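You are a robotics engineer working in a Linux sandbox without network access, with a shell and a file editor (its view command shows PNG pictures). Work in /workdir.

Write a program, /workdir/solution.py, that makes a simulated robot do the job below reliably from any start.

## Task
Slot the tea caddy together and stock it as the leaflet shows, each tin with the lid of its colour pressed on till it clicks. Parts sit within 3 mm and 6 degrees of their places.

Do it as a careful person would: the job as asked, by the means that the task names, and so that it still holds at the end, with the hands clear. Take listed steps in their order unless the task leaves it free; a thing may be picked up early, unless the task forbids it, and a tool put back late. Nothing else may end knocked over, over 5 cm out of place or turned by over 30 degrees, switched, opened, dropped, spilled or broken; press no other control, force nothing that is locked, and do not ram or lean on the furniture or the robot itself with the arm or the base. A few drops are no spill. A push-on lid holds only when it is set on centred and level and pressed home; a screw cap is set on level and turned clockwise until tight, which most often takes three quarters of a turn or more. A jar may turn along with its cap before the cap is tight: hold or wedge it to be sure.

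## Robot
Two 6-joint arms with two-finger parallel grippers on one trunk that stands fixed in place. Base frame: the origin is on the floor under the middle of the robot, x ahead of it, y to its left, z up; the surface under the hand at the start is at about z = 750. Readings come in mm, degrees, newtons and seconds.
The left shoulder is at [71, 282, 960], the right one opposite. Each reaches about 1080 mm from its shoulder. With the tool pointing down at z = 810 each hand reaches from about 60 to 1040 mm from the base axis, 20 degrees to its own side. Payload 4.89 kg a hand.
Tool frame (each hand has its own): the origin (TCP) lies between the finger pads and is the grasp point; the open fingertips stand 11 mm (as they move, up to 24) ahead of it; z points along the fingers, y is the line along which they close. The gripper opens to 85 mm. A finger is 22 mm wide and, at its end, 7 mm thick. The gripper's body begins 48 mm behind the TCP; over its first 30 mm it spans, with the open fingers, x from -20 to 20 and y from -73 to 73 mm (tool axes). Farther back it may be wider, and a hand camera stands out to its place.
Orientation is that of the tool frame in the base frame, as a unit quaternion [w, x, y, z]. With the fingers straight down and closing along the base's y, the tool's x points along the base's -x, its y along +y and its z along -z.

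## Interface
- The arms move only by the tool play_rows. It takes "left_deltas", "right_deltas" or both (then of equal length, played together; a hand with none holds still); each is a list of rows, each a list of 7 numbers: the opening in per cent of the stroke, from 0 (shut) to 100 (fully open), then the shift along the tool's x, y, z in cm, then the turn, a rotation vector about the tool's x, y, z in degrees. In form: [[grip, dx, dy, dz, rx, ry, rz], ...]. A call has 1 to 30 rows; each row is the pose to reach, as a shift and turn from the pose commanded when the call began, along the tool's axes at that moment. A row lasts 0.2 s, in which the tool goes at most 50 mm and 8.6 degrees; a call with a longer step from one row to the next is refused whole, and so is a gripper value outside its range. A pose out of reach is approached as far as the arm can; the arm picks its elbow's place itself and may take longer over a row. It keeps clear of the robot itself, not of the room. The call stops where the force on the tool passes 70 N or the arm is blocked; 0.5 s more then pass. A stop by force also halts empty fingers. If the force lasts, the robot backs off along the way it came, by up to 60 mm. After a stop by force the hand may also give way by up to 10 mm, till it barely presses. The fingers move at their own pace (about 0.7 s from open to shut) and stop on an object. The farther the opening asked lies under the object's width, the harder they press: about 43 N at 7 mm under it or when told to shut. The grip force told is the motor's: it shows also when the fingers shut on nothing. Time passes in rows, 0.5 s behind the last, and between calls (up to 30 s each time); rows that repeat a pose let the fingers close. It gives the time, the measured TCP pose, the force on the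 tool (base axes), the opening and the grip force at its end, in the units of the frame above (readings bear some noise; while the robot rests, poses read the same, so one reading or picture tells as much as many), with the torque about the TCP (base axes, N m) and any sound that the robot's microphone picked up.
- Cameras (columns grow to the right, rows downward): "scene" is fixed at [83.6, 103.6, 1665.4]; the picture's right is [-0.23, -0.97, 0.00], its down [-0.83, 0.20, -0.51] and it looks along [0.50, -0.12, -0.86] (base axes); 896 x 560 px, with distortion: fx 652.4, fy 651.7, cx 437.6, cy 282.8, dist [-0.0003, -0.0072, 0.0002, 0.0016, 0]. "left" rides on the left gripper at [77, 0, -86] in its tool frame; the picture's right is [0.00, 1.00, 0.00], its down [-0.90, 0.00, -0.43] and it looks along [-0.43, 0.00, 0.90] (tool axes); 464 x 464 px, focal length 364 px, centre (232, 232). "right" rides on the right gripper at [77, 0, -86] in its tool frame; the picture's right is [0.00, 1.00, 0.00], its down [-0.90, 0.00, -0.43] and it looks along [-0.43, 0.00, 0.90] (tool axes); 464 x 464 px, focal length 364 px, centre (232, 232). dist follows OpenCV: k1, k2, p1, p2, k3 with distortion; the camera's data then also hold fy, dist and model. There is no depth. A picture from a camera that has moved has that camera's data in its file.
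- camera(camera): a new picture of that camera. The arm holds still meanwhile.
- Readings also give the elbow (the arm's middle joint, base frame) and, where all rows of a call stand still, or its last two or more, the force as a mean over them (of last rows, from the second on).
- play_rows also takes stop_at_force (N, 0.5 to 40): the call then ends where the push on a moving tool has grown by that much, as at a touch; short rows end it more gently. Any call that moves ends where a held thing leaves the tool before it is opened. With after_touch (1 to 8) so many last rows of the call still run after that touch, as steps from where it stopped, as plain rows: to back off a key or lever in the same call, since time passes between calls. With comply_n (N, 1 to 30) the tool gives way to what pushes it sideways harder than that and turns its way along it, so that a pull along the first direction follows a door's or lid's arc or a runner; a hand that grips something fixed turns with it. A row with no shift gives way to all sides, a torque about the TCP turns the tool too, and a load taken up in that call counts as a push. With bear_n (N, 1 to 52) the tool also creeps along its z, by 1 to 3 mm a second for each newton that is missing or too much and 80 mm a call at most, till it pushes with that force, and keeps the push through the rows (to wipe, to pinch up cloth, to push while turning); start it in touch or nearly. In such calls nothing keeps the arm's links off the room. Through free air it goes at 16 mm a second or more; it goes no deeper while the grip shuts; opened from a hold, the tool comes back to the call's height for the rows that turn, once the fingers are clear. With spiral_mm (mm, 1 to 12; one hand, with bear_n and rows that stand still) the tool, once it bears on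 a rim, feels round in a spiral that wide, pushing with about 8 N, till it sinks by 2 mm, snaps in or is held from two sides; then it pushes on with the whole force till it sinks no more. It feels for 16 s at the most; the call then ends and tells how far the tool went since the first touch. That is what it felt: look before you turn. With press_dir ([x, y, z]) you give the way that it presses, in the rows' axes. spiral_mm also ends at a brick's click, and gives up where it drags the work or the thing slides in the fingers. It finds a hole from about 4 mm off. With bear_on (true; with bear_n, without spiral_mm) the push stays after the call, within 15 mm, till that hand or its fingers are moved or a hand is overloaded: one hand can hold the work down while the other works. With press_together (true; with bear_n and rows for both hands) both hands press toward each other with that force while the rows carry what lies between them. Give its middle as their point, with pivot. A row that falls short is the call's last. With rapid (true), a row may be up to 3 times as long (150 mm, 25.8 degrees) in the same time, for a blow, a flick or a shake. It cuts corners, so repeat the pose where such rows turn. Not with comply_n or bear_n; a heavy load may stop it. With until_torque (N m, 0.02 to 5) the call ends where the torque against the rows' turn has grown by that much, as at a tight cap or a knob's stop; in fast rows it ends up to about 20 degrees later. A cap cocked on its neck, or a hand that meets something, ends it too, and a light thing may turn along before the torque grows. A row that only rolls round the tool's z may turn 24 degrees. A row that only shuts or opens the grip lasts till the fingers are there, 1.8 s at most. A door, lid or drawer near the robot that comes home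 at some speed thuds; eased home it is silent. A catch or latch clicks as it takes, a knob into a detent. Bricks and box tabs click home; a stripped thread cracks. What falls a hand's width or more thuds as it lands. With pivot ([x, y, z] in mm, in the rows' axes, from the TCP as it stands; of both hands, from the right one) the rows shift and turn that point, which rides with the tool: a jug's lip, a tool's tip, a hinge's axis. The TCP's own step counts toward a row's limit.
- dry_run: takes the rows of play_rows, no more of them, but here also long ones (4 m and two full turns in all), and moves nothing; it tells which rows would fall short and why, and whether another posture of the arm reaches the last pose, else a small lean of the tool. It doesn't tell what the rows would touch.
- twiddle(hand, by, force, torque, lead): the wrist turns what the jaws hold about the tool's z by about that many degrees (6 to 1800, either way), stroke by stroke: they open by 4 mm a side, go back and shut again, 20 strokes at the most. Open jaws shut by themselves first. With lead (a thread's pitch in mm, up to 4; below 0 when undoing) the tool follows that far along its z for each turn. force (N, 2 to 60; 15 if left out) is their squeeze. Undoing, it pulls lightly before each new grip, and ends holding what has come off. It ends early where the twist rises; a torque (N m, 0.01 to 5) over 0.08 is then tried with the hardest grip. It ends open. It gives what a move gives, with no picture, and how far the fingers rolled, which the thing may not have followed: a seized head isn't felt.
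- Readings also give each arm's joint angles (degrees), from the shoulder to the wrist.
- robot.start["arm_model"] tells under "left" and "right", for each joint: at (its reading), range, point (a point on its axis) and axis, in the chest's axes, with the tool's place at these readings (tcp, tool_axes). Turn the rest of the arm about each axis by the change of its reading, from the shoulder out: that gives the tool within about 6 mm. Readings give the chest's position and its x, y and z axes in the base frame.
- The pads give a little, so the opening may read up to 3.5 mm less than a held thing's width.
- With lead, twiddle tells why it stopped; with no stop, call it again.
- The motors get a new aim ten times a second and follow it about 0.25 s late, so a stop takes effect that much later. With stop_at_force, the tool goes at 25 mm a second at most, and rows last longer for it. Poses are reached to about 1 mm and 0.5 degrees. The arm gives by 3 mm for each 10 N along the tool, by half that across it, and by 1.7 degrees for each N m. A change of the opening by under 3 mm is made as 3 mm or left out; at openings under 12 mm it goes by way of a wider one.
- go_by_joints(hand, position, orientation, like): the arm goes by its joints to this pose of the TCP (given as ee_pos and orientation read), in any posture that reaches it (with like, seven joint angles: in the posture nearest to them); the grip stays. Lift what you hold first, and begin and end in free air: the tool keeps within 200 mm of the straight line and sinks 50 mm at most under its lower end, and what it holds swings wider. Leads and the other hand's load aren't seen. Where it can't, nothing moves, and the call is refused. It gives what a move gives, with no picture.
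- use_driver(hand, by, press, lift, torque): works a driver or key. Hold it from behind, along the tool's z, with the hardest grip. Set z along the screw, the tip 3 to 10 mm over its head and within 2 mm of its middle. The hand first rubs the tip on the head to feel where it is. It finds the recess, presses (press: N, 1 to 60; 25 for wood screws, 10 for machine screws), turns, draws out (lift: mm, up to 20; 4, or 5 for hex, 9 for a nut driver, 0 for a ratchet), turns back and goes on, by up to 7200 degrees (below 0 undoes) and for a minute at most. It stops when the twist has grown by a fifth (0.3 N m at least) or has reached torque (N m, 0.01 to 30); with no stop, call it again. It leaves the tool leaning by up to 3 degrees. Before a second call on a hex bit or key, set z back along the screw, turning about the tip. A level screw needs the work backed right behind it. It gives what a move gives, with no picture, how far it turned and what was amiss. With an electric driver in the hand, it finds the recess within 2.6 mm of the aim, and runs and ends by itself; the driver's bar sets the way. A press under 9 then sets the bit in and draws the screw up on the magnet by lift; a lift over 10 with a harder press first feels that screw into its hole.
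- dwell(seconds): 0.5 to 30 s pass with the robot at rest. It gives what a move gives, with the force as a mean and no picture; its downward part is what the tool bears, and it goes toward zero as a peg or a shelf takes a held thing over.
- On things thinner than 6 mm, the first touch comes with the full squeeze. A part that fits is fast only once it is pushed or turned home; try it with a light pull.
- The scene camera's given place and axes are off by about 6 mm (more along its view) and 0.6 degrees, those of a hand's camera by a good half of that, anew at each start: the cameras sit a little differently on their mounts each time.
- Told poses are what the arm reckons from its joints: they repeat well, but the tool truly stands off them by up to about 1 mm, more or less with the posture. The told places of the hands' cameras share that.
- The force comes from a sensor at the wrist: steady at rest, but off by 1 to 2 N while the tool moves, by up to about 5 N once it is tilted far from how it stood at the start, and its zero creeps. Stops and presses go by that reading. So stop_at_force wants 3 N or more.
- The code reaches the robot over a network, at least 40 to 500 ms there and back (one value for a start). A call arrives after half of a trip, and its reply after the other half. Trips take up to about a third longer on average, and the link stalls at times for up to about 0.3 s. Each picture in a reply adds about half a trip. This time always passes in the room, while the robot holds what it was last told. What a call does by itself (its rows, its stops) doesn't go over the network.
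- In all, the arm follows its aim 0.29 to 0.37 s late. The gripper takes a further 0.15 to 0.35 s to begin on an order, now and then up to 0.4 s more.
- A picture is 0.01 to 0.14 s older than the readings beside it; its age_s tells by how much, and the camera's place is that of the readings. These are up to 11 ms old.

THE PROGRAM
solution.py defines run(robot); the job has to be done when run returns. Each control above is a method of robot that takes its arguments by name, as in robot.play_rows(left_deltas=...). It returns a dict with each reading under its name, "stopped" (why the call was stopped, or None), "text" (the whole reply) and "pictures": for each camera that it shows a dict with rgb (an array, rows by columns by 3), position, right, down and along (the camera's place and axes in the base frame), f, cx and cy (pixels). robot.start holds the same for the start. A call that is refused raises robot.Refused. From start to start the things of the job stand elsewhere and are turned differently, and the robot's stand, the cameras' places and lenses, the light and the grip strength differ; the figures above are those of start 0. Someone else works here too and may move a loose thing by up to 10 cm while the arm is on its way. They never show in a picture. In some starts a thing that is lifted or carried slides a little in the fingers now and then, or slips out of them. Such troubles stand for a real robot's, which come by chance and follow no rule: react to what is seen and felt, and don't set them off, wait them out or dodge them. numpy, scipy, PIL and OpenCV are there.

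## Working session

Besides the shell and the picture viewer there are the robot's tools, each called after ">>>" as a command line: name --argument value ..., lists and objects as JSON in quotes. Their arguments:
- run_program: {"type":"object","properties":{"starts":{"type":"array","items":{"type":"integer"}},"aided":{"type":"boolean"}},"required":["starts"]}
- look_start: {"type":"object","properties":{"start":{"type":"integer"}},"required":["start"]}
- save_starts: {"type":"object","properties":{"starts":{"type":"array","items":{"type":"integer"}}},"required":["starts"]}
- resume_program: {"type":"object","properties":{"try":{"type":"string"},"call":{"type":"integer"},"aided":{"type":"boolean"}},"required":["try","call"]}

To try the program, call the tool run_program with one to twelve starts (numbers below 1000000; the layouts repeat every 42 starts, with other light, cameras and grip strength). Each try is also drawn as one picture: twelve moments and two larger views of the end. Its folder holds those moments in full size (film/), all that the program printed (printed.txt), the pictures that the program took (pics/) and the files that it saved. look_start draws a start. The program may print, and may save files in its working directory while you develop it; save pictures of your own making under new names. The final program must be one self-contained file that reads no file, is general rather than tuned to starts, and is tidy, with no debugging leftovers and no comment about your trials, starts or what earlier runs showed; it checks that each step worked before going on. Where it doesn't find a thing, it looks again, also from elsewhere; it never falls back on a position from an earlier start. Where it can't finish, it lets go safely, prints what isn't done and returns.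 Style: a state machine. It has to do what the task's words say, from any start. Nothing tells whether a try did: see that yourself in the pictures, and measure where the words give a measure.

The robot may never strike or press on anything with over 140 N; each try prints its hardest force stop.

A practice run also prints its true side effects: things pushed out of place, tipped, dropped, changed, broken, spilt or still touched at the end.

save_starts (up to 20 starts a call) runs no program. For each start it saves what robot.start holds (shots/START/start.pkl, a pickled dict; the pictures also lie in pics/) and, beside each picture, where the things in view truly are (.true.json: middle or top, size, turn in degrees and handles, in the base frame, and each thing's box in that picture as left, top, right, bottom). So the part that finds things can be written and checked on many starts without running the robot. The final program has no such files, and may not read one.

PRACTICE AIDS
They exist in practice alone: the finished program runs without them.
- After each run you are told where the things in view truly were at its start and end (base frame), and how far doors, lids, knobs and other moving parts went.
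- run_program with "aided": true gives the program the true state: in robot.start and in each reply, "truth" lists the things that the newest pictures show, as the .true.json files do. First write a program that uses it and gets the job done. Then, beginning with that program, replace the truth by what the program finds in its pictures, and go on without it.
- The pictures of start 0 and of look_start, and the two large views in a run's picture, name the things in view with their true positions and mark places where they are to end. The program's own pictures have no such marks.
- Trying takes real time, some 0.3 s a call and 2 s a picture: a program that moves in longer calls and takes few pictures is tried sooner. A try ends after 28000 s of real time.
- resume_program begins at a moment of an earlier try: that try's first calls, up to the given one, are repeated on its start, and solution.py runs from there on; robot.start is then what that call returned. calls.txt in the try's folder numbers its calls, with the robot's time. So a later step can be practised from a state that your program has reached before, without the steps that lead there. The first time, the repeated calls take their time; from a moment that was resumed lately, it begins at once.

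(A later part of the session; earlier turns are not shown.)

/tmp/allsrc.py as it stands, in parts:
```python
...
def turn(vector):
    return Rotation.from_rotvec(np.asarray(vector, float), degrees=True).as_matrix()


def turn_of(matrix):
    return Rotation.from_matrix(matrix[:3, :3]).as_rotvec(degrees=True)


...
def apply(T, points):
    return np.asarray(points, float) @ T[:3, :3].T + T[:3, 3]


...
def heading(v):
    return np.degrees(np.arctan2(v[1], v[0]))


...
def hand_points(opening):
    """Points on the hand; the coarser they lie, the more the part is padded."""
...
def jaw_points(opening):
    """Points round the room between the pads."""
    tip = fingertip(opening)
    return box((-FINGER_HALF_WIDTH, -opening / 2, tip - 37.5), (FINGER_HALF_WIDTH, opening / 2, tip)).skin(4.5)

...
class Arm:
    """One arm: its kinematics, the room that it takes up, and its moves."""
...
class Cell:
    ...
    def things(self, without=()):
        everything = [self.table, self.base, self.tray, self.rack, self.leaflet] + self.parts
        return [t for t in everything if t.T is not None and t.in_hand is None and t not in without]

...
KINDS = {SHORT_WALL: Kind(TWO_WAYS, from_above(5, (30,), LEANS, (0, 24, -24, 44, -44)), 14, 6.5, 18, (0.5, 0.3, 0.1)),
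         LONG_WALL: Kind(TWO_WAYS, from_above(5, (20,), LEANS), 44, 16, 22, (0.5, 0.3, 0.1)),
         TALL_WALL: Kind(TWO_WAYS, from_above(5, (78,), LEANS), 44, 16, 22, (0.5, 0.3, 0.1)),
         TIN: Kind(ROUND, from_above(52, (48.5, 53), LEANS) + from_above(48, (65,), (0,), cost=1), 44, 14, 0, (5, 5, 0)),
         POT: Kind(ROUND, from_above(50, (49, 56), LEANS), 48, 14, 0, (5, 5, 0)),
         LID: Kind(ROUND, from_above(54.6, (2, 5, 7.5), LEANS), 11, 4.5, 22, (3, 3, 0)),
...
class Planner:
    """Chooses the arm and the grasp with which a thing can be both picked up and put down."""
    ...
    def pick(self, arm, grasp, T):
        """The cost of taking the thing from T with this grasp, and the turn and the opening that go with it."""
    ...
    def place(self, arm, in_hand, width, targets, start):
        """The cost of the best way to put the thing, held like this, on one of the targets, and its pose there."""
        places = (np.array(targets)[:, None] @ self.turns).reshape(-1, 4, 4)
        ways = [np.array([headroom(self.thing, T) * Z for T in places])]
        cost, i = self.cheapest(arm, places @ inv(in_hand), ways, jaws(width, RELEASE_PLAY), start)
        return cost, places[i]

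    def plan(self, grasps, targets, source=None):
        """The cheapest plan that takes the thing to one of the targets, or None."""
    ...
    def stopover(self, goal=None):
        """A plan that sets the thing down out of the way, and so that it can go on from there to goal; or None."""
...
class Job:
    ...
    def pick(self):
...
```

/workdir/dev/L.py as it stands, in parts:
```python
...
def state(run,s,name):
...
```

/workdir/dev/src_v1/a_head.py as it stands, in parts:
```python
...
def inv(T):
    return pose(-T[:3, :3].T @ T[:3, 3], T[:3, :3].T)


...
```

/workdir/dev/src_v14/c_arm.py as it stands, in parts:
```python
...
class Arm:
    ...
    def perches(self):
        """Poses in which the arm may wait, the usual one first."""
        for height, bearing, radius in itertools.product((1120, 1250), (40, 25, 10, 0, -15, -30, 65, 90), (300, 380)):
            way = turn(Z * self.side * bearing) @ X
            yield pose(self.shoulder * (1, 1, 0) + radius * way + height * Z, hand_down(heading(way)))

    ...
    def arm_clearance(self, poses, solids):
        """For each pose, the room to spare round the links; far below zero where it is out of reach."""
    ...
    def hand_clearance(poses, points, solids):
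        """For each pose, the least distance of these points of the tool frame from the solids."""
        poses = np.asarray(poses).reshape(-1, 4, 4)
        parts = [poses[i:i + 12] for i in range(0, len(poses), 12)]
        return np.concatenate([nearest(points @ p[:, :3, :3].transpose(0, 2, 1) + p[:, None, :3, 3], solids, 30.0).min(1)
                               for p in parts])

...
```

View /workdir/dev/o.png

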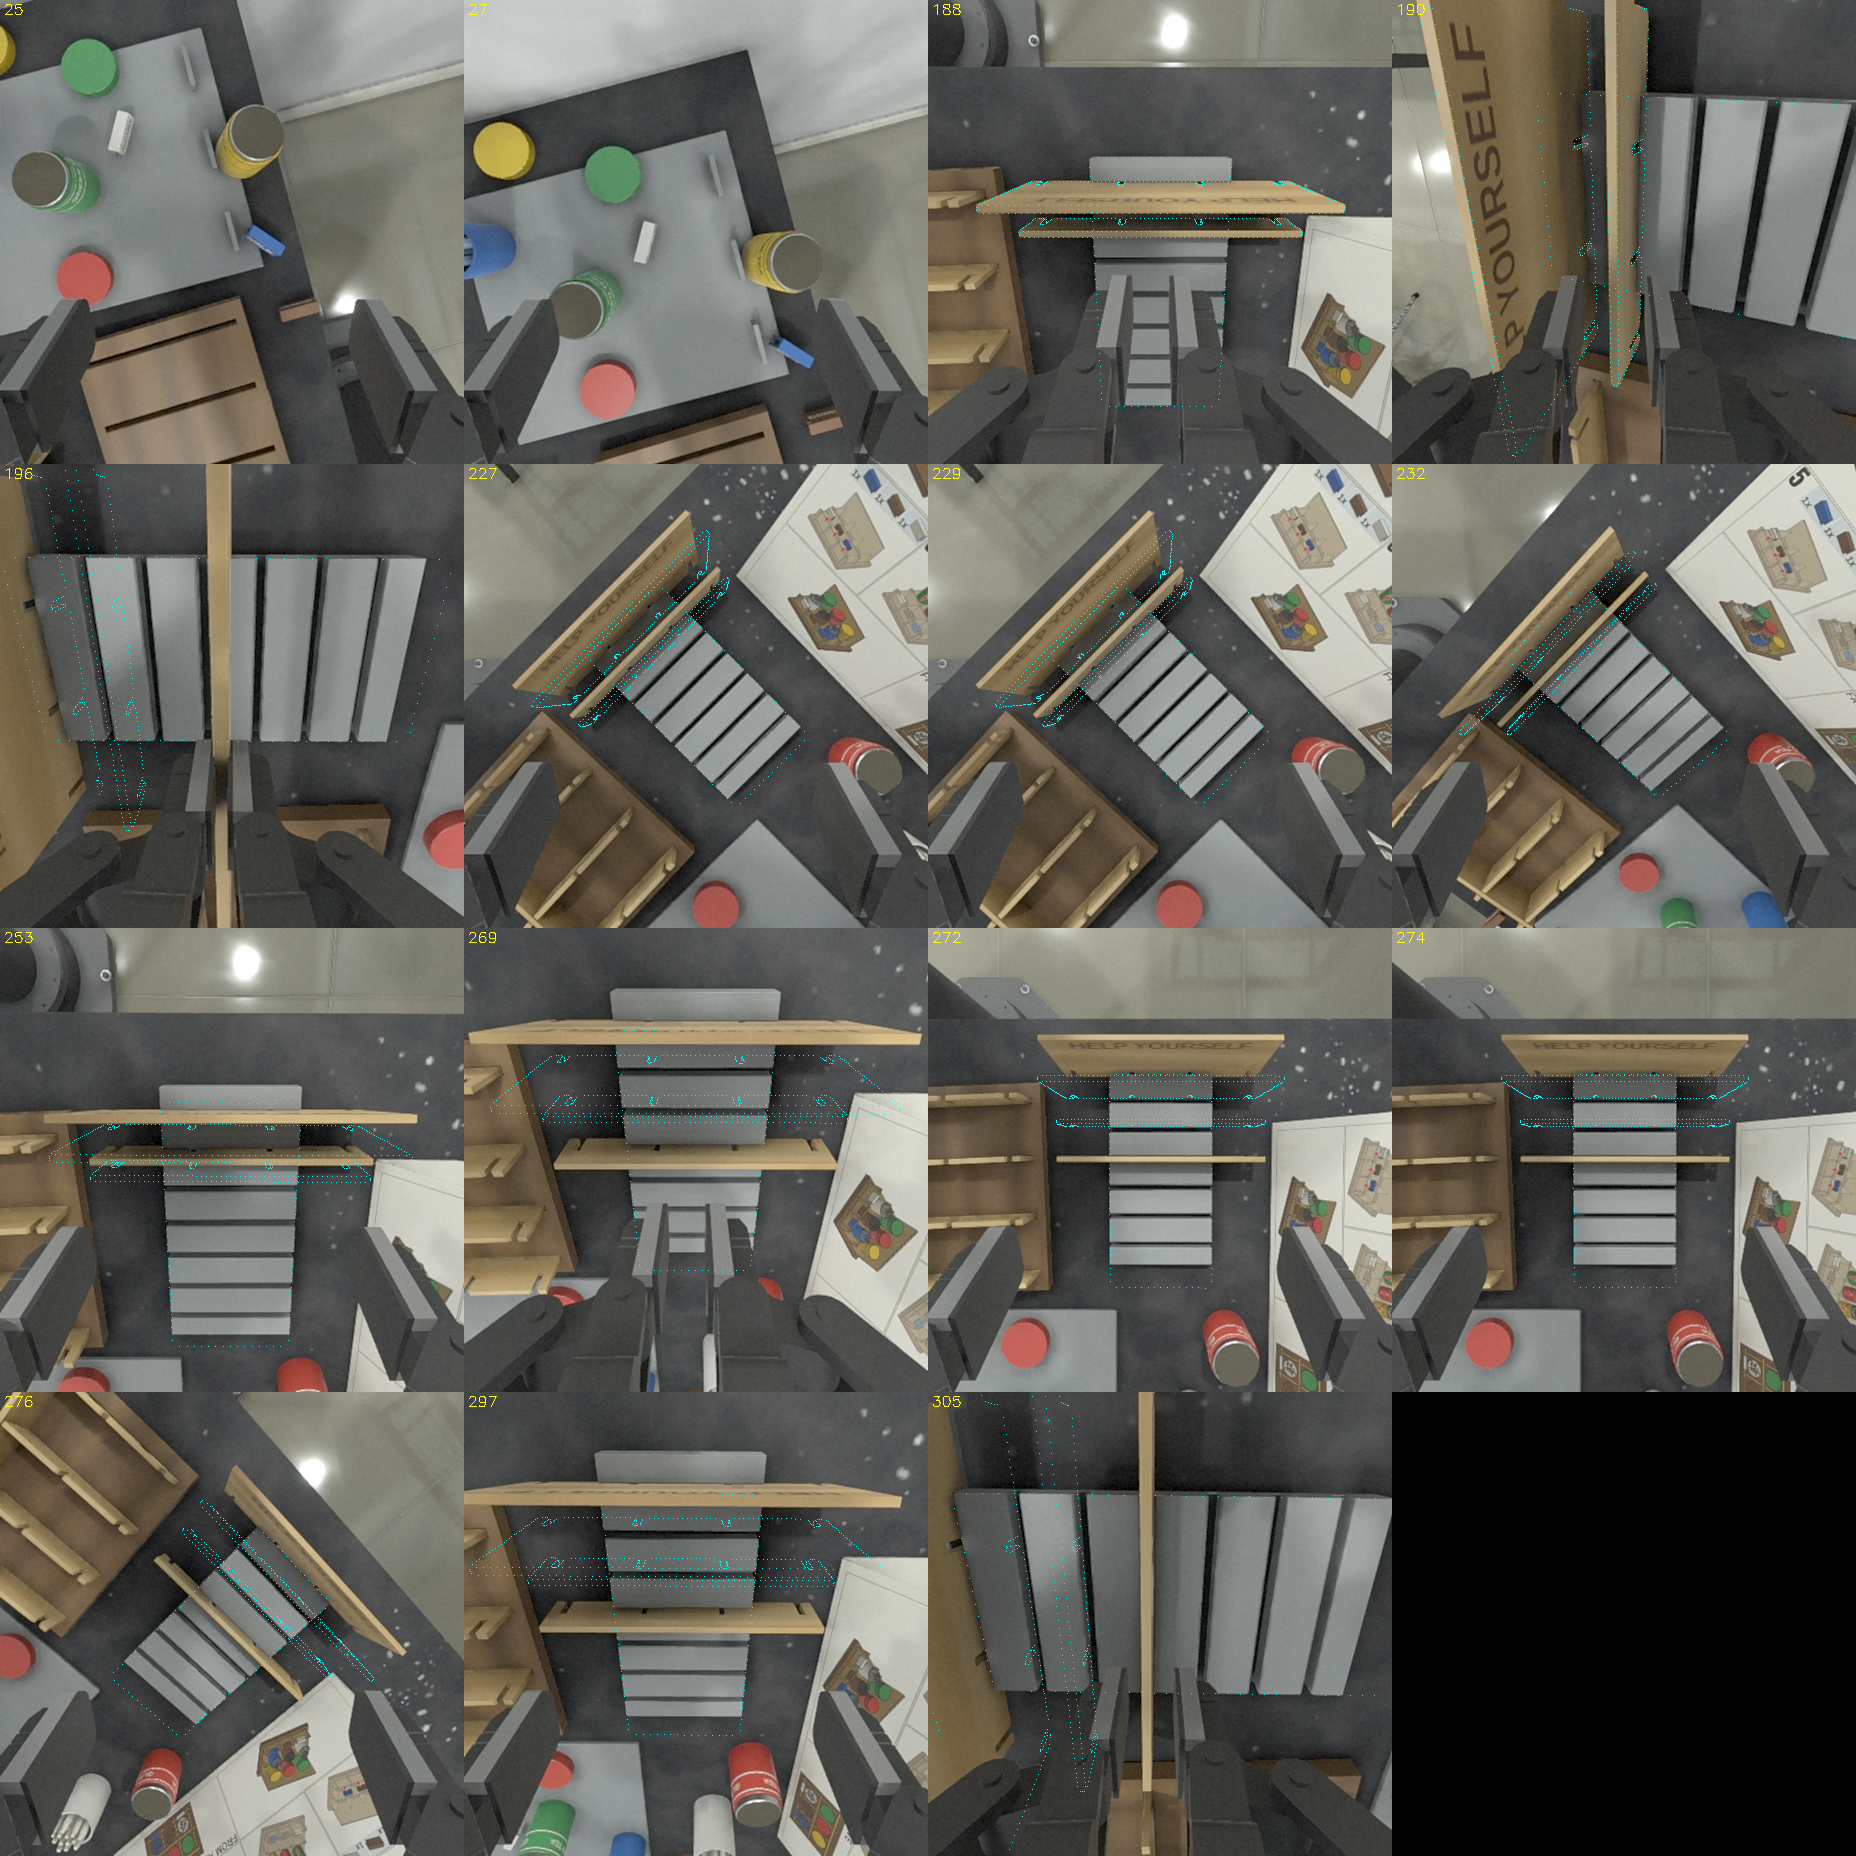

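```bash
cd /workdir; cat src/i_plan.py; cat dev/t1.py | head -40
```

```text
# ---------------------------------------------------------------- planning a move

# Fingers that come askew to a thing need slack in their opening, and they give it a twist as they shut.
Grasp = collections.namedtuple("Grasp", "tool width cost twist slack", defaults=[np.eye(4), 0.0])
# Of a kind of part: the turns that leave it the same, its grasps, the heights over its seat at which it enters
# and below which it cannot be caught on an edge, the push that takes it home, and its play there.
Kind = collections.namedtuple("Kind", "turns grasps entry engaged push play")
Plan = collections.namedtuple("Plan", "arm grasp opening turn target cost")
APPROACH, JAW_PLAY, RELEASE_PLAY, LEAST_GAP = 75.0, 11.0, 6.5, 0.7
RUN_UP, SHOVE = 22.0, 34.0


def pinch(tip, axes, width, cost):
    """The grasp that brings the middle of the fingertips to tip when they have closed to width."""
    return Grasp(pose(np.asarray(tip) - fingertip(width) * axes[:, 2], axes), width, cost)


def from_above(width, floors, leans, places=(0,), yaw=0.0, cost=0.0):
    """Grasps whose fingertips reach down to one of the floors, the first of which is the best."""
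    return [pinch((x, 0, floor + FINGER_HALF_WIDTH * abs(np.sin(np.radians(lean)))), hand_down(yaw, lean), width,
                  cost + abs(lean) / 6 + abs(floor - floors[0]) / 2 + abs(x) / 6)
            for floor, lean, x in itertools.product(floors, leans, places)]


def slanted_clip_grasps():
    """Grasps by a clip's ends that keep clear of the table both while it lies and when it stands."""
    grasps = []
    for slant, back, side in itertools.product((25, 35, 45, 55, 65), (0, 3), (90, -90)):
        sine, cosine = np.sin(np.radians(slant)), np.cos(np.radians(slant))
        tip = (0, 4.0 - back - FINGER_HALF_WIDTH * cosine, 1.5 + FINGER_HALF_WIDTH * sine)
        grasps.append(pinch(tip, turn(X * slant) @ hand_down(side), 40, back + abs(slant - 45) / 10))
    return grasps


def lying_clip_grasps():
    """Grasps from above on a lying clip, by its ends or by its top and bottom; off its middle where it lies against something."""
    ways = [(lean, 0) for lean in LEANS[:5]] + list(itertools.product((0, 8, -8), (3.5, -3.5, 6.5, -6.5)))
    grasps = []
    for depth, yaw, (lean, aside) in itertools.product((3.5, 1.0), (90, 270, 0, 180), ways):
        tip = turn(X * 90) @ turn(Z * yaw) @ (aside, 0, FINGER_HALF_WIDTH * abs(np.sin(np.radians(lean))) - depth)
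        grasps.append(pinch(tip + CLIP_HEIGHT / 2 * Z, turn(X * 90) @ hand_down(yaw, lean), 40 if yaw % 180 else CLIP_HEIGHT,
                            4 - depth + abs(lean) / 6 + abs(aside) / 2))
    return grasps


def all_round_grasps(shape, places=(0,)):
    """Grasps across a round thing from every slant, which keep clear of the table whichever way up it is."""
    (radius, _, middle), grasps = shape.solids[0].half, []
    for lean, depth, place in itertools.product(range(-175, 180, 10), (8, 1), places):
        sine, cosine = np.sin(np.radians(lean)), np.cos(np.radians(lean))
        rise = max(1.5 + FINGER_HALF_WIDTH * abs(sine) - middle, 0) * np.sign(cosine) * (abs(cosine) > 0.4)
        grasps.append(pinch((depth * sine, 0, middle + rise + place), hand_down(0, lean), 2 * radius,
                            abs(abs(lean) % 90 - 45) / 10 + 8 - depth + abs(place) / 4))
    return grasps


def scooping_grasps(wall):
    """Grasps by the faces of a fallen wall, at its top edge or a corner, with the fingers pitched to clear what it lies on."""
    (end, _, middle), depth, grasps = wall.solids[0].half, 15.0, []
    entries = list(itertools.product((0, end - 30, end - 9, 30 - end, 9 - end), (0, 20, -20)))
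    entries += [(side * end, -side * lean) for side in (1, -1) for lean in (25, 45, 65)]
    for (x, lean), pitch in itertools.product(entries, (0, 20, -20, 33, -33)):
        pivot = pose((x, 0, 2 * middle), hand_down(0, lean)) @ pose(depth / 2 * Z)
        grasp = pinch(apply(pivot, depth / 2 * Z), pivot[:3, :3], 5, abs(x) / 20 + abs(lean) / 10 + abs(pitch) / 2)
        grasps.append(grasp._replace(twist=pivot @ pose(axes=turn(X * pitch)) @ inv(pivot),
                                     slack=depth * abs(np.tan(np.radians(pitch)))))
    return grasps


def edge_grasps(wall):
    """Grasps across a fallen wall from its top edge to its bottom edge, if the fingers open that far."""
    end, _, middle = wall.solids[0].half
    places = (0, 30, -30, end - 26, 26 - end, end - 6, 6 - end) if 2 * middle < STROKE else ()
    return [pinch((x, side * (depth - FINGER_HALF_WIDTH * abs(np.sin(np.radians(lean)))), middle),
                  turn(X * 90 * side) @ hand_down(0, lean), 2 * middle, abs(x) / 10 + abs(lean) / 3 + 4 - depth)
            for x, side, depth, lean in itertools.product(places, (1, -1), (4, 1.2), (0, 12, -12))]


def upended(shape, grasps):
    """The same grasps from the thing's other end."""
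    over = flipped(shape, np.eye(4))
    return [grasp._replace(tool=over @ grasp.tool, twist=over @ grasp.twist @ over) for grasp in grasps]


LEANS = (0, 15, -15, 28, -28, 38, -38, 48, -48)
ROUND, TWO_WAYS = np.arange(0, 360, 15), (0, 180)
KINDS = {SHORT_WALL: Kind(TWO_WAYS, from_above(5, (30,), LEANS, (0, 24, -24, 44, -44)), 14, 6.5, 18, (0.5, 0.3, 0.1)),
         LONG_WALL: Kind(TWO_WAYS, from_above(5, (20,), LEANS), 44, 16, 22, (0.5, 0.3, 0.1)),
         TALL_WALL: Kind(TWO_WAYS, from_above(5, (78,), LEANS), 44, 16, 22, (0.5, 0.3, 0.1)),
         TIN: Kind(ROUND, from_above(52, (48.5, 53), LEANS) + from_above(48, (65,), (0,), cost=1), 44, 14, 0, (5, 5, 0)),
         POT: Kind(ROUND, from_above(50, (49, 56), LEANS), 48, 14, 0, (5, 5, 0)),
         LID: Kind(ROUND, from_above(54.6, (2, 5, 7.5), LEANS), 11, 4.5, 22, (3, 3, 0)),
         CLIP: Kind(TWO_WAYS, from_above(11, (5, 9), LEANS, (0, 9, -9)), 18, 10, 25, (10, 0.6, 0.5))}
END_GRASPS = from_above(40, (4, 9), LEANS, yaw=90)
SLANTED_GRASPS = slanted_clip_grasps()
LYING_GRASPS = lying_clip_grasps()
# A clip that stands on one end is taken by its faces to be stood up, or by its top and bottom to be laid down.
CORNER_GRASPS = from_above(11, (5, 9), (38, -38, 48, -48, 58, -58), (0, 9, -9))
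TOPPLING_GRASPS = [pinch((x, 4 - FINGER_HALF_WIDTH * abs(np.sin(np.radians(lean))), CLIP_HEIGHT / 2),
                         turn(X * 90) @ hand_down(0, lean), CLIP_HEIGHT, 8) for x in (4, -4) for lean in (45, -45)]
TWISTING_GRASPS = [Grasp(grasp.tool, grasp.width, grasp.cost + abs(yaw) / 5, flat((0, 0, 0), yaw),
                         40 * abs(np.sin(np.radians(yaw))))
                   for grasp in from_above(11, (4,), LEANS) for yaw in (22, -22, 42, -42)]
# The grasps with which a fallen thing is stood up, and those with which it is laid down elsewhere first.
RIGHTING = {CLIP: SLANTED_GRASPS + CORNER_GRASPS, **{shape: all_round_grasps(shape) for shape in (TIN, POT, LID)},
            **{wall: scooping_grasps(wall) for wall in WALL_NAMES}}
SHIFTING = {LID: RIGHTING[LID], **{shape: all_round_grasps(shape, (0, 20, -20)) for shape in (TIN, POT)},
            **{wall: edge_grasps(wall) for wall in WALL_NAMES},
            CLIP: LYING_GRASPS + TOPPLING_GRASPS + upended(CLIP, SLANTED_GRASPS + TOPPLING_GRASPS)}
# The grasps for a wall that has its bottom edge in the air.
OVERTURNED = {wall: upended(wall, RIGHTING[wall]) for wall in WALL_NAMES}
# Places on the table at which a lying wall juts out over the edge with a top corner.
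BRINKS = np.array([flat(place, yaw + skew) for along in range(130, 560, 70) for skew in (25, -25)
                   for place, yaw in (((along, 24, 0), 0), ((24, along, 0), -90))])


def jaws(width, play):
    """An opening that leaves this much play; the gripper does not go straight to the smallest ones."""
    return max(width + play, 12.5)


def headroom(thing, T):
    """How far a thing is raised from T to be clear of its place and of all that may stand on the table."""
    return max(KINDS[thing.shape].entry + 45, TABLE_Z + 100 - T[2, 3])


def lain(wall, T):
    """The pose in which a wall that is propped on its top edge comes to lie."""
    edge = pose(2 * wall.solids[0].T[:3, 3])
    return T @ edge @ pose(axes=turn(X * np.degrees(np.arctan(T[2, 2] / T[2, 1])))) @ inv(edge)


class Planner:
    """Chooses the arm and the grasp with which a thing can be both picked up and put down."""

    def __init__(self, cell, thing, ignoring=()):
        self.cell, self.thing, self.kind = cell, thing, KINDS[thing.shape]
        self.room = cell.room((thing, *ignoring))
        self.turns = np.array([flat((0, 0, 0), angle) for angle in self.kind.turns])
        self.most_cant = 1.0 if thing.shape in RACK_WALLS else 0.6

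    def cheapest(self, arm, poses, ways, opening, start):
        """The least cost of working at one of the tool poses, coming and going by the ways, and that pose's index."""
        stops = [poses + np.c_[way, np.zeros(len(poses))][:, :, None] * (0, 0, 0, 1) for way in ways]
        spare = np.min([arm.arm_clearance(stop, self.room) for stop in [poses] + stops], 0)
        swing = np.degrees(Rotation.from_matrix(start[:3, :3].T @ poses[:, :3, :3]).magnitude())
        other = self.cell.other(arm)
        crowded = arm.arm_clearance(poses, other.solids(next(other.perches()))) < 10
        cant = np.abs(poses[:, 2, 1])
        bounds = np.maximum(20 - spare, 0) / 6 + swing / 150 + 8 * crowded + 25 * cant ** 2
        bounds[(spare <= 0) | (poses[:, 2, 2] > -0.3) | (cant > self.most_cant)] = np.inf
        points, best = hand_points(round(opening)), (np.inf, 0)
        if self.thing.shape in RACK_WALLS:
            points = np.vstack([points, jaw_points(opening)])
        for i in bounds.argsort():
            if bounds[i] + 2 >= best[0]:
                break
            gap = arm.hand_clearance(poses[i], points, self.room)[0]
            if gap > LEAST_GAP:
                path = [between(poses[i], stop[i], share) for stop in stops for share in (0.1, 0.25, 0.5, 1)]
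                passing = arm.hand_clearance(path, points, self.room).min()
                if passing > LEAST_GAP:
                    best = min(best, (bounds[i] + 12 / min(passing, 8) + 4 / min(gap, 8), i))
        return best

    def pick(self, arm, grasp, T):
        """The cost of taking the thing from T with this grasp, and the turn and the opening that go with it."""
        poses = T @ self.turns @ grasp.twist @ grasp.tool
        ways = [-APPROACH * poses[:, :3, 2], np.tile(headroom(self.thing, T) * Z, (len(poses), 1))]
        span = grasp.width + grasp.slack
        for play, extra in ((JAW_PLAY, 0), (RELEASE_PLAY, 4)):
            cost, i = self.cheapest(arm, poses, ways, jaws(span, play), arm.aim)
            if cost < np.inf:
                break
        return cost + extra, self.turns[i], jaws(span, play)

    def place(self, arm, in_hand, width, targets, start):
        """The cost of the best way to put the thing, held like this, on one of the targets, and its pose there."""
        places = (np.array(targets)[:, None] @ self.turns).reshape(-1, 4, 4)
        ways = [np.array([headroom(self.thing, T) * Z for T in places])]
        cost, i = self.cheapest(arm, places @ inv(in_hand), ways, jaws(width, RELEASE_PLAY), start)
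        return cost, places[i]

    def plan(self, grasps, targets, source=None):
        """The cheapest plan that takes the thing to one of the targets, or None."""
        source = self.thing.T if source is None else source
        best, least = None, np.inf
        options = [(grasp.cost + 4 * (arm.side < 0) + 3 * sum(grasp is failed for failed in self.thing.failed_grasps), arm, grasp)
                   for arm in self.cell.arms if arm.calibrated for grasp in grasps]
        for cost, arm, grasp in sorted(options, key=lambda option: option[0]):
            if cost + 4 > least or not len(targets):
                break
            picking, turned, opening = self.pick(arm, grasp, source)
            if cost + picking + 2 < least:
                placing, target = self.place(arm, inv(grasp.tool), grasp.width, targets, source @ turned @ grasp.tool)
                if cost + picking + placing < least:
                    least = cost + picking + placing
                    best = Plan(arm, grasp, opening, turned, target, least)
        return best

    def free_spots(self, radius, count=5):
        """Places on the table or the tray with the most room round them, well within reach and away from the table's edges."""
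        cell = self.cell
        u, v = np.meshgrid(np.arange(60, TABLE_WIDTH - 60, 15), np.arange(45, 520, 15))
        places = apply(cell.table.T, np.stack([u, v, 0 * u], -1).reshape(-1, 3))
        beyond = np.abs(apply(inv(cell.tray.T), places))[:, :2] - TRAY.solids[0].half[:2]
        places[:, 2] += TRAY_TOP * (beyond.max(1) < 0)
        solids = [s for s in self.room if s.distance(places - 3 * Z).min() > 0 or s.T[2, 3] > TABLE_Z + TRAY_TOP]
        room = nearest(places + 10 * Z, solids, 110.0)
        merits = np.where((np.abs(beyond.max(1)) > 34) & (room > radius), room, -np.inf)
        span = np.linalg.norm(places - cell.left.shoulder, axis=1)
        merits -= np.maximum(np.maximum(span - 800, 380 - span), 0) / 2 + np.maximum(200 - np.minimum(u, v).ravel(), 0)
        spots = []
        while len(spots) < count and merits.max() > -np.inf:
            spots.append(places[merits.argmax()])
            merits[np.linalg.norm(places - spots[-1], axis=1) < 70] = -np.inf
        return spots

    def resting_places(self, lying=False):
        """Poses in which the thing can be set down for a while."""
        cell, shape = self.cell, self.thing.shape
        stance = pose(axes=turn(X * 90 * lying)) @ pose(-shape.solids[0].T[:3, 3])
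        if shape in RACK_WALLS:
            places = ([resting(shape, T @ stance, cell.platforms())[0] for T in cell.table.T @ BRINKS] if lying else
                      [cell.rack.T @ rack_slot(i) for i in range(len(RACK_WALLS))])
            others = [solid for other in (cell.things([cell.table]) if lying else cell.riders(cell.rack))
                      if other is not self.thing for solid in other.solids]
            gaps = [nearest(apply(T, shape.skin), others, 20.0 if lying else 85.0).min() for T in places]
            return [T for T, gap in zip(places, gaps) if gap > max(max(gaps) - 5, 8)]
        yaws = range(0, 360, 30) if lying else range(0, 180, 30) if shape is CLIP else (0,)
        spots = self.free_spots(60 if lying and shape in (TIN, POT) else 42)
        return [resting(shape, flat(spot, yaw) @ stance, cell.platforms()[:1])[0] for spot in spots for yaw in yaws]

    def propped_places(self):
        """Poses in which a wall touches the rack with its top edge, so that it lies down across the rack when it is let go."""
        cell, shape = self.cell, self.thing.shape
        height = 2 * shape.solids[0].half[2]
        places = [cell.rack.T @ flat((x, 0, RACK_TOP + 2.5), yaw) @ pose(-height / 2 * Y, turn(X * (90 + tilt)))
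                  @ pose(-height * Z)
                  for x, yaw, tilt in itertools.product(range(-60, 61, 30), (90, -90), (25, 40))]
        others = cell.hiders([cell.rack, self.thing])
        return [T for T in places if nearest(apply(lain(shape, T), shape.skin), others).min() > 8]

    def stopover(self, goal=None):
        """A plan that sets the thing down out of the way, and so that it can go on from there to goal; or None."""
        def first(grasps, places, good):
            while places:
                plan = self.plan(grasps, places)
                if plan is None or good(plan.target):
                    return plan
                places = [T for T in places if min(max(apart(T @ turned, plan.target)) for turned in self.turns) > 1]
            return None

        def handy(T):
            return goal is None or self.plan(self.kind.grasps, [goal], T) is not None

        def rightable(T):
            return self.plan(RIGHTING[shape], stands, T) is not None

        shape, stands = self.thing.shape, self.resting_places()
        if shape in RACK_WALLS and self.thing.T[2, 2] > 0.98:
            return first(self.kind.grasps, stands, handy) or first(RIGHTING[shape], stands, handy)
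        if shape not in RACK_WALLS and upright(self.thing.T):
            free = nearest(self.thing.middle, self.cell.tray.solids[1:]) > 25
            others = END_GRASPS + TWISTING_GRASPS * int(free) if shape is CLIP else []
            return first(self.kind.grasps + others, stands, handy) or first(RIGHTING[shape], stands, handy)
        plan = first(RIGHTING[shape], stands, handy) or first(SHIFTING[shape], self.resting_places(lying=True), rightable)
        if plan is None and shape in RACK_WALLS:
            return first(OVERTURNED[shape], self.propped_places(), lambda T: rightable(lain(shape, T)))
        return plan

    def shove(self):
        """An arm, where its shut fingertips start, and the way in which they push a wall along its length; or None."""
        (end, _, middle), T, options = self.thing.shape.solids[0].half, self.thing.T, []
        for side, rise, arm in itertools.product((1, -1), (0, 5), self.cell.arms):
            way = -side * unit(T[:3, 0] * (1, 1, 0))
            foot = min((apply(T, (side * end, 0, z)) for z in (8, 2 * middle - 8)), key=lambda point: point[2]) + rise * Z
            spots = [apply(T, (side * end, y, 2 * middle - 20)) for y in (10.5, -10.5)] if T[2, 2] > 0.95 else [foot]
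            starts = np.array([pose(spot - RUN_UP * way + fingertip(0) * Z, hand_down(heading(way) + yaw))
                               for spot in spots for yaw in (90, -90)])
            ways = [np.tile(by, (len(starts), 1)) for by in ((RUN_UP + SHOVE) * way, APPROACH * Z)]
            cost, i = self.cheapest(arm, starts, ways, 0, arm.aim)
            if arm.calibrated and cost < np.inf and nearest(self.thing.middle + (end + SHOVE) * way, self.room) > 12:
                options.append((cost + 4 * rise, arm, starts[i], way))
        return min(options, key=lambda option: option[0])[1:] if options else None

from L import *
def built(s):
    j=state(0,0,f'/workdir/dev/lay_{s}.pkl');c=j.cell
    for st in j.steps[:7]: st.thing.T=st.goal;st.done=True
    for a in c.arms: a.aim=next(a.perches());a.parked=True
    return j
if __name__=='__main__':
  for s,name in ((38,'brown name clip'),(40,'white name clip')):
    j=built(s);c=j.cell;t=next(p for p in c.parts if p.name==name)
    print(s,'clip in base',(inv(c.base.T)@t.T)[:3],'tray in base',(inv(c.base.T)@c.tray.T)[:3,3],heading((inv(c.base.T)@c.tray.T)[:3,0]),sep='\n')
    for p in c.parts:
        if p.shape not in RACK_WALLS and np.linalg.norm(p.middle-t.middle)<170: print('  ',p.name,apply(inv(c.base.T),p.middle))
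    for T in (t.T,flipped(CLIP,t.T)):
        t.T=T;P=Planner(c,t);print('up in base',(inv(c.base.T)@T)[:3,2])
        for gname,G in (('slanted',SLANTED_GRASPS),('lying',LYING_GRASPS)):
            for i,g in enumerate(G):
                for tn in P.turns:
                    tool=T@tn@g.tool
                    if tool[2,2]>-0.3: continue
                    pts=hand_points(round(jaws(g.width,RELEASE_PLAY)))
                    gap=Arm.hand_clearance(tool,pts,P.room)[0]
                    if gap>-1.5: print(gname,i,g.width,'z',(inv(c.base.T)@tool)[:3,2],'gap',round(gap,1),{x.name:round(Arm.hand_clearance(tool,pts,x.solids)[0],1) for x in c.things([t]) if Arm.hand_clearance(tool,pts,x.solids)[0]<4},[a.arm_clearance(tool,P.room)[0].round() for a in c.arms])
        break
```

```bash
cd /workdir/dev; cat > a2.py <<'E'
from L import *
import os
def prep(s):
    j=state(0,0,f'/workdir/dev/lay_{s}.pkl');c=j.cell
    for st in j.steps[:5]: st.thing.T=st.goal;st.done=True
    for a in c.arms: a.aim=next(a.perches());a.parked=True
    return j
def desc(c,plan,t):
    if plan is None: return None
    g=plan.grasp
    kind='above' if any(g is x for x in KINDS[t.shape].grasps) else 'scoop'
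    tool=t.T@plan.turn@g.twist@g.tool
    return kind,plan.arm.hand,'cost',round(plan.cost,1),'tool z in rack',(inv(c.rack.T)@tool)[:3,2],'twist',turn_of(g.twist),'tip',g.tool[:3,3],'target',apply(inv(c.rack.T),plan.target[:3,3])
if __name__=='__main__':
  j=prep(319);c=j.cell;st=j.steps[5];t=st.thing;P=Planner(c,t)
  print('direct',desc(c,P.plan(KINDS[t.shape].grasps,[st.aim]),t))
  print('stop',desc(c,P.stopover(st.aim),t))
  print('base in rack',(inv(c.rack.T)@c.base.T)[:3,3],heading((inv(c.rack.T)@c.base.T)[:3,0]))
  for g in KINDS[t.shape].grasps:
    for a in c.arms:
        pk=P.pick(a,g,t.T)
        pl=P.place(a,inv(g.tool),g.width,[st.aim],a.aim)
        poses=t.T@P.turns@g.tool
        print(a.hand,g.tool[:3,2],'pick',pk[0],'place',pl[0],'arm',a.arm_clearance(poses,P.room),'hand',[a.hand_clearance(p,np.vstack([hand_points(round(12.5)),jaw_points(12.5)]),P.room)[0].round(1) for p in poses])
E
python a2.py; ls lay_*; cat ../src/c_arm.py | sed -n 1,200p
```

```text
direct None
stop ('scoop', 'left', 'cost', np.float64(24.7), 'tool z in rack', array([-0.34,  0.  , -0.94]), 'twist', array([20., -0.,  0.]), 'tip', array([-0. ,  0. , 53.6]), 'target', array([0., 0., 8.]))
base in rack [  10.17 -226.32   -0.04] 2.0675196707185064
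left [ 0.  0. -1.] pick inf place 2.552856420007493 arm [50. 50.] hand [np.float64(-1.9), np.float64(-1.9)]
right [ 0.  0. -1.] pick inf place 2.019534976817707 arm [   50. -1000.] hand [np.float64(-1.9), np.float64(-1.9)]
left [ 0.26  0.   -0.97] pick inf place 2.560309291557817 arm [50. 50.] hand [np.float64(-2.1), np.float64(-2.1)]
right [ 0.26  0.   -0.97] pick inf place 2.102554382015318 arm [   50. -1000.] hand [np.float64(-2.1), np.float64(-2.1)]
left [-0.26  0.   -0.97] pick inf place 2.5601166022108437 arm [50. 50.] hand [np.float64(-2.1), np.float64(-2.1)]
right [-0.26  0.   -0.97] pick inf place 2.1012005029701952 arm [   32.52 -1000.  ] hand [np.float64(-2.1), np.float64(-2.1)]
left [ 0.47  0.   -0.88] pick inf place 2.907220045852193 arm [50. 50.] hand [np.float64(-2.1), np.float64(-2.1)]
right [ 0.47  0.   -0.88] pick inf place 2.5173251780208528 arm [   50. -1000.] hand [np.float64(-2.1), np.float64(-2.1)]
left [-0.47  0.   -0.88] pick inf place 2.9068718476275297 arm [50. 50.] hand [np.float64(-2.1), np.float64(-2.1)]
right [-0.47  0.   -0.88] pick inf place 2.515953219191795 arm [-1000. -1000.] hand [np.float64(-2.1), np.float64(-2.1)]
left [ 0.62  0.   -0.79] pick inf place inf arm [35.21 29.24] hand [np.float64(-2.1), np.float64(-2.1)]
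right [ 0.62  0.   -0.79] pick inf place inf arm [   35.21 -1000.  ] hand [np.float64(-2.1), np.float64(-2.1)]
left [-0.62  0.   -0.79] pick inf place inf arm [29.24 35.21] hand [np.float64(-2.1), np.float64(-2.1)]
right [-0.62  0.   -0.79] pick inf place inf arm [-1000. -1000.] hand [np.float64(-2.1), np.float64(-2.1)]
left [ 0.74  0.   -0.67] pick inf place inf arm [ 23.54 -19.64] hand [np.float64(-2.1), np.float64(-2.1)]
right [ 0.74  0.   -0.67] pick inf place inf arm [   -3.27 -1000.  ] hand [np.float64(-2.1), np.float64(-2.1)]
left [-0.74  0.   -0.67] pick inf place inf arm [-19.64  23.54] hand [np.float64(-2.1), np.float64(-2.1)]
right [-0.74  0.   -0.67] pick inf place inf arm [-1000. -1000.] hand [np.float64(-2.1), np.float64(-2.1)]
lay_301.pkl
lay_319.pkl
lay_38.pkl
lay_40.pkl

# ---------------------------------------------------------------- the arms

class Trouble(Exception):
    """A step did not work out; the state machine decides how to go on."""


class NoWay(Trouble):
    """An arm cannot get to where it should."""


class Lost(Trouble):
    """A fixture has been searched for in vain."""


UPPER_ARM, FOREARM, WRIST_SIDE, WRIST_AHEAD, WRIST_TO_TCP = 425.0, 392.2, 134.0, 100.0, 242.0
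REACH = (156.0, 803.0)
ROLL_LIMIT = 168.0
ARM_MARGIN = 12.0
ROW_SHIFT, ROW_TURN, CALL_ROWS = 40.0, 7.5, 30


class Arm:
    """One arm: its kinematics, the room that it takes up, and its moves."""

    def __init__(self, robot, hand, readings):
        self.robot, self.hand, self.readings = robot, hand, readings
        self.side = 1 if hand == "left" else -1
        self.shoulder = np.add(readings["chest position"], robot.start["arm_model"][hand]["point"][0])
        self.offsets, self.shift = [], np.zeros(3)
        self.note_offset(robot.start["pictures"][hand])
        self.aim = self.tool
        self.grip = min(self.opening, STROKE)
        self.load, self.heard = None, []
        self.mount, self.grey = np.zeros(6), None
        self.calibrated, self.parked, self.barred = False, False, []

    @property
    def reading(self):
        w, x, y, z = self.readings[self.hand + "_orientation"]
        return pose(self.readings[self.hand + "_ee_pos"], Rotation.from_quat([x, y, z, w]).as_matrix())

    @property
    def tool(self):
        """The measured pose, in the frame in which the cameras' pictures are read."""
        return shifted(self.reading, np.median(self.offsets, 0) + self.shift)

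    def note_offset(self, picture):
        self.offsets.append(picture["position"] - apply(self.reading, CAMERA_MOUNT[:3, 3]))

    @property
    def opening(self):
        return self.readings[self.hand + "_opening"]

    @property
    def force(self):
        return np.array(self.readings[self.hand + "_force"])

    def posture(self, poses):
        """For tool poses: how far within reach they are, the swing and roll angles, and balls that fill the links."""
        poses = np.asarray(poses).reshape(-1, 4, 4)
        x, z = poses[:, :3, 0], poses[:, :3, 2]
        wrist = poses[:, :3, 3] - WRIST_TO_TCP * z - self.shoulder
        radius = np.hypot(wrist[:, 0], wrist[:, 1])
        swing = np.arctan2(wrist[:, 1], wrist[:, 0]) + self.side * np.arcsin(np.minimum(WRIST_SIDE / radius, 1))
        out = np.stack([np.cos(swing), np.sin(swing), 0 * swing], -1)
        left = np.cross(Z, out)
        ahead = unit(np.cross(z, left))
        roll = np.degrees(np.arctan2((x * np.cross(z, ahead)).sum(1), -(x * ahead).sum(1)))
        outward = self.side * left
        second = wrist - WRIST_AHEAD * ahead
        first = second + WRIST_SIDE * outward
        span = np.linalg.norm(first, axis=1)
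        along = np.clip((UPPER_ARM ** 2 - FOREARM ** 2 + span ** 2) / (2 * span), -UPPER_ARM, UPPER_ARM)
        elbow = unit(first) * along[:, None] + np.cross(unit(first), left) * np.sqrt(UPPER_ARM ** 2 - along ** 2)[:, None]
        reachable = ((span > REACH[0]) & (span < REACH[1]) & (np.abs(roll) < ROLL_LIMIT) & (radius > WRIST_SIDE + 45)
                     & (np.abs((z * left).sum(1)) < 0.9) & (np.abs(swing) < np.radians(160)))
        balls = [(0 * elbow, 70)] + [(elbow * s - 138 * outward, 68 if s in (0, 1) else 52) for s in np.linspace(0, 1, 7)]
        balls += [(elbow + (first - elbow) * s, 65) for s in np.linspace(0, 1, 10)]
        balls += [(first + 25 * outward, 52), (first - 50 * outward, 44), (second - 25 * ahead, 50), (second, 50),
                  (wrist - 25 * z, 50), (wrist, 50), (wrist + 60 * z, 44)]
        centres = np.stack([centre for centre, _ in balls], 1) + self.shoulder
        for barred in self.barred:
            reachable &= np.linalg.norm(centres - barred, axis=2).max(1) > 25
        within = np.where(reachable, np.minimum(span - REACH[0], REACH[1] - span), 0)
        return within, np.degrees(swing), roll, centres, np.array([r for _, r in balls], float)

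    def solids(self, T=None):
        """The room that this arm takes up, now or at T, as the other arm has to mind it."""
        T = self.aim if T is None else T
        _, _, _, centres, radii = self.posture(T)
        balls = [drum(r, -r, r).moved(pose(c)) for c, r in zip(centres[0], radii)]
        return balls + [box((-60, -80, -160), (100, 80, 30)).moved(T)]

    def perches(self):
        """Poses in which the arm may wait, the usual one first."""
        for height, bearing, radius in itertools.product((1120, 1250), (40, 25, 10, 0, -15, -30, 65, 90), (300, 380)):
            way = turn(Z * self.side * bearing) @ X
            yield pose(self.shoulder * (1, 1, 0) + radius * way + height * Z, hand_down(heading(way)))

    def keeps_off(self, T, solids, margin=0.0):
        """Whether at T both the links and the hand have room to spare."""
        return self.arm_clearance(T, solids)[0] > margin and self.hand_clearance(T, self.swept(), solids)[0] > 22

    def arm_clearance(self, poses, solids):
        """For each pose, the room to spare round the links; far below zero where it is out of reach."""
        poses = np.asarray(poses).reshape(-1, 4, 4)
        within, _, _, centres, radii = self.posture(poses)
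        spare = (nearest(centres[:, 3:], solids, 130.0) - radii[3:]).min(1)
        marks = np.array([[0, 0, 0], [0, 45, -60], [0, -45, -60], [70, 0, -97], [-25, 0, -100], [0, 0, -150]], float)
        hand = marks @ poses[:, :3, :3].transpose(0, 2, 1) + poses[:, None, :3, 3]
        hand = np.concatenate([hand, centres[:, -3:]], 1)
        gaps = np.linalg.norm(hand[:, :, None] - centres[:, None, :8], axis=-1) - radii[:8] - 40
        return np.where(within > 0, np.min([spare, gaps.min((1, 2)), within + ARM_MARGIN / 2], 0) - ARM_MARGIN, -1000.0)

    @staticmethod
    def hand_clearance(poses, points, solids):
        """For each pose, the least distance of these points of the tool frame from the solids."""
        poses = np.asarray(poses).reshape(-1, 4, 4)
        parts = [poses[i:i + 12] for i in range(0, len(poses), 12)]
        return np.concatenate([nearest(points @ p[:, :3, :3].transpose(0, 2, 1) + p[:, None, :3, 3], solids, 30.0).min(1)
                               for p in parts])

    def leg(self, A, B, step=ROW_SHIFT):
        """Poses from A to B, a row apart. The hand swings round the way that the wrist's range allows."""
        _, swing, roll, _, _ = self.posture([A, B])
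        _, _, z, w = Rotation.from_matrix(B[:3, :3] @ A[:3, :3].T).as_quat()
        expected = swing[1] - swing[0] + roll[1] - roll[0]
        yaw = expected + wrap(2 * np.degrees(np.arctan2(z, w)) - expected)
        rest = turn_of(A[:3, :3].T @ turn(-Z * yaw) @ B[:3, :3])
        way = B[:3, 3] - A[:3, 3]
        rate = np.linalg.norm(Z * yaw + A[:3, :3] @ rest)
        count = int(np.ceil(max(np.linalg.norm(way) / step, rate / ROW_TURN, 1)))
        return [pose(A[:3, 3] + s * way, turn(Z * yaw * s) @ A[:3, :3] @ turn(rest * s))
                for s in np.linspace(0, 1, count + 1)[1:]]

    def swept(self):
        """Points of the hand and of what it holds, in the tool frame."""
        points = hand_points(round(self.opening))
        if self.load is not None:
            points = np.vstack([points, apply(self.load.in_hand, self.load.shape.skin)])
        return points

    def route(self, goal, solids, start=None, points=None):
        """Poses to pass on a free way to goal, or None. What the hand holds is kept well over the table if it can be."""
        start = self.aim if start is None else start
        points = self.swept() if points is None else points
        ends = np.array([start, goal])
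        need_hand = np.minimum(self.hand_clearance(ends, points, solids) - 0.5, 18.0)
        need_arm = min(self.arm_clearance(ends, solids).min() - 1, 0.0)
        if self.arm_clearance(goal, solids)[0] < -ARM_MARGIN / 2:
            return None

        def free(A, B):
            path = np.array([A] + self.leg(A, B, 12.0))
            if np.abs(np.diff(self.posture(path)[2])).max() > 90:
                return False
            if A is start and need_arm < -100:
                path = path[np.argmax(self.posture(path)[0] > 0):]
            if self.arm_clearance(path, solids).min() < max(need_arm, -100):
                return False
            away = np.linalg.norm(path[:, None, :3, 3] - ends[:, :3, 3], axis=-1)
            need = np.minimum((need_hand + 0.15 * np.maximum(away - 70, 0)).min(1), 18.0)
            return (self.hand_clearance(path, points, solids) >= need).all()

        def exits(T, height):
            rise = max(height - T[2, 3], 0.0)
            inward = unit((self.shoulder - T[:3, 3]) * (1, 1, 0))
            for way in (Z, Z + 0.35 * inward, T[:3, 2] / min(T[2, 2], -0.5), Z + inward, Z - 0.5 * inward):
                yield shifted(T, rise * way)

        def inland(place):
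            return nearest(place * (1, 1, 0) + (TABLE_Z - 20) * Z + 130 * np.array([X, -X, Y, -Y]), solids).max() < 1

        if free(start, goal):
            return [goal]
        middles = [self.shoulder + turn(-Z * self.side * bearing) @ (radius * X)
                   for bearing, radius in itertools.product((30, 55, 5), (520, 380))]
        rounds = [middles] if self.load is None else [[ends[:, :3, 3].mean(0), *filter(inland, middles)], middles]
        for places, height in itertools.product(rounds, (900.0, 960.0, 1030.0, 1110.0)):
            up = next((T for T in exits(start, height) if free(start, T)), None)
            over = next((T for T in exits(goal, height) if free(T, goal)), None)
            if up is None or over is None:
                continue
            if free(up, over):
                return [up, over, goal]
            for place in places:
                first, second = (lifted(pose(place, T[:3, :3]), height + 40) for T in (up, over))
                if free(up, first) and free(first, second) and free(second, over):
                    return [up, first, second, over, goal]
        return None

    def play(self, poses, grip=None, **options):
        """One call of rows through these poses. Returns why it stopped, or None."""
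        self.grip = self.grip if grip is None else min(grip, STROKE)
        steps = [inv(self.aim) @ T for T in poses]
        rows = [[100 * self.grip / STROKE, *map(float, D[:3, 3] / 10), *map(float, turn_of(D))] for D in steps]
        reply = self.robot.play_rows(**{self.hand + "_deltas": rows}, **options)
        self.readings.update(reply)
        self.heard += re.findall(r"heard: (.*)", reply["text"])
```

```bash
cd /workdir/dev; grep -n "def hand_points" -B25 -A40 ../src/b_solid.py; cat > a3.py <<'E'
from a2 import *
for s in (319,38,40,301):
  j=prep(s);c=j.cell;st=j.steps[5];t=st.thing;P=Planner(c,t)
  print(s,'direct',desc(c,P.plan(KINDS[t.shape].grasps,[st.aim]),t))
  g=KINDS[t.shape].grasps[0]
  for op in (12.5,16):
    print({x.name:(Arm.hand_clearance(t.T@g.tool,hand_points(round(op)),x.solids)[0].round(1),Arm.hand_clearance(t.T@g.tool,jaw_points(op),x.solids)[0].round(1)) for x in c.things([t]) if x in (c.rack,c.parts[0])})
E
python a3.py; for r in ../runs/053_start3*; do echo $r $(wc -l < $r/calls.txt); done
```

```text
80-    """How far the fingertips stand ahead of the TCP."""
81-    return np.sqrt(57.15 ** 2 - (opening / 2 - 5) ** 2) - 32.5
82-
83-
84-def finger_solids(opening):
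85-    """Pads, pad carriers and links of both fingers, in the tool frame."""
86-    def link(a, b, half_width, half_thickness):
87-        middle, way = (np.array(a) + b) / 2, np.array(b) - a
88-        return Solid(pose((0, *middle), turn(X * heading(way))),
89-                     (half_width, np.linalg.norm(way) / 2 + 3, half_thickness))
90-
91-    y, tip = opening / 2, fingertip(opening)
92-    pivot, knuckle = (y + 8.2, tip - 43), (y + 26, tip - 47)
93-    driver = (np.interp(opening, (0, 52, 85), (57, 62, 63)), np.interp(opening, (0, 52, 85), (-61, -74, -85)))
94-    one = [box((-FINGER_HALF_WIDTH, y, tip - 37.5), (FINGER_HALF_WIDTH, y + 7, tip)),
95-           box((-8, y + 7, tip - 40), (8, y + 13, tip - 5)),
96-           link(pivot, knuckle, 13.5, 6.5), link(knuckle, driver, 13.5, 6.5), link(pivot, (13.2, -75), 19.5, 6.5)]
97-    return one + [solid.moved(flat((0, 0, 0), 180)) for solid in one]
98-
99-
100-PALM_SOLIDS = [box((-20, -25, -64), (20, 25, -48)), box((-20, -43, -97), (20, 43, -64)), drum(38, -160, -97),
101-               box((-56, -16, -120), (-28, 16, -80)), box((62, -17, -115), (98, 17, -80))]
102-
103-
104-@functools.lru_cache(maxsize=None)
105:def hand_points(opening):
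106-    """Points on the hand; the coarser they lie, the more the part is padded."""
107-    fingers = finger_solids(opening)
108-    fine = [solid.skin(5.5) for solid in fingers[0:2] + fingers[5:7]]
109-    coarse = [Solid(solid.T, solid.half + padding, solid.cylinder).skin(spacing)
110-              for solids, padding, spacing in ((fingers[2:5] + fingers[7:], 1.5, 10), (PALM_SOLIDS, 4, 15)) for solid in solids]
111-    return np.vstack(fine + coarse)
112-
113-
114-def jaw_points(opening):
115-    """Points round the room between the pads."""
116-    tip = fingertip(opening)
117-    return box((-FINGER_HALF_WIDTH, -opening / 2, tip - 37.5), (FINGER_HALF_WIDTH, opening / 2, tip)).skin(4.5)
319 direct None
{'rack': (np.float64(6.0), np.float64(6.0)), 'tall wall': (np.float64(-1.9), np.float64(25.2))}
{'rack': (np.float64(6.0), np.float64(6.0)), 'tall wall': (np.float64(-2.0), np.float64(23.5))}
38 direct None
{'rack': (np.float64(6.0), np.float64(6.0)), 'tall wall': (np.float64(-1.9), np.float64(25.2))}
{'rack': (np.float64(6.0), np.float64(6.0)), 'tall wall': (np.float64(-2.0), np.float64(23.5))}
40 direct None
{'rack': (np.float64(6.0), np.float64(6.0)), 'tall wall': (np.float64(-1.9), np.float64(25.3))}
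{'rack': (np.float64(6.0), np.float64(6.0)), 'tall wall': (np.float64(-2.0), np.float64(23.5))}
301 direct None
{'rack': (np.float64(6.0), np.float64(6.0)), 'tall wall': (np.float64(-1.9), np.float64(25.2))}
{'rack': (np.float64(6.0), np.float64(6.0)), 'tall wall': (np.float64(-2.0), np.float64(23.5))}
../runs/053_start302 465
../runs/053_start317 529
../runs/053_start318 507
../runs/053_start319 391
../runs/053_start320 463
../runs/053_start321 466
../runs/053_start322 520
../runs/053_start323 458
../runs/053_start324 411
../runs/053_start325 422
../runs/053_start343 533
../runs/053_start385 567
```

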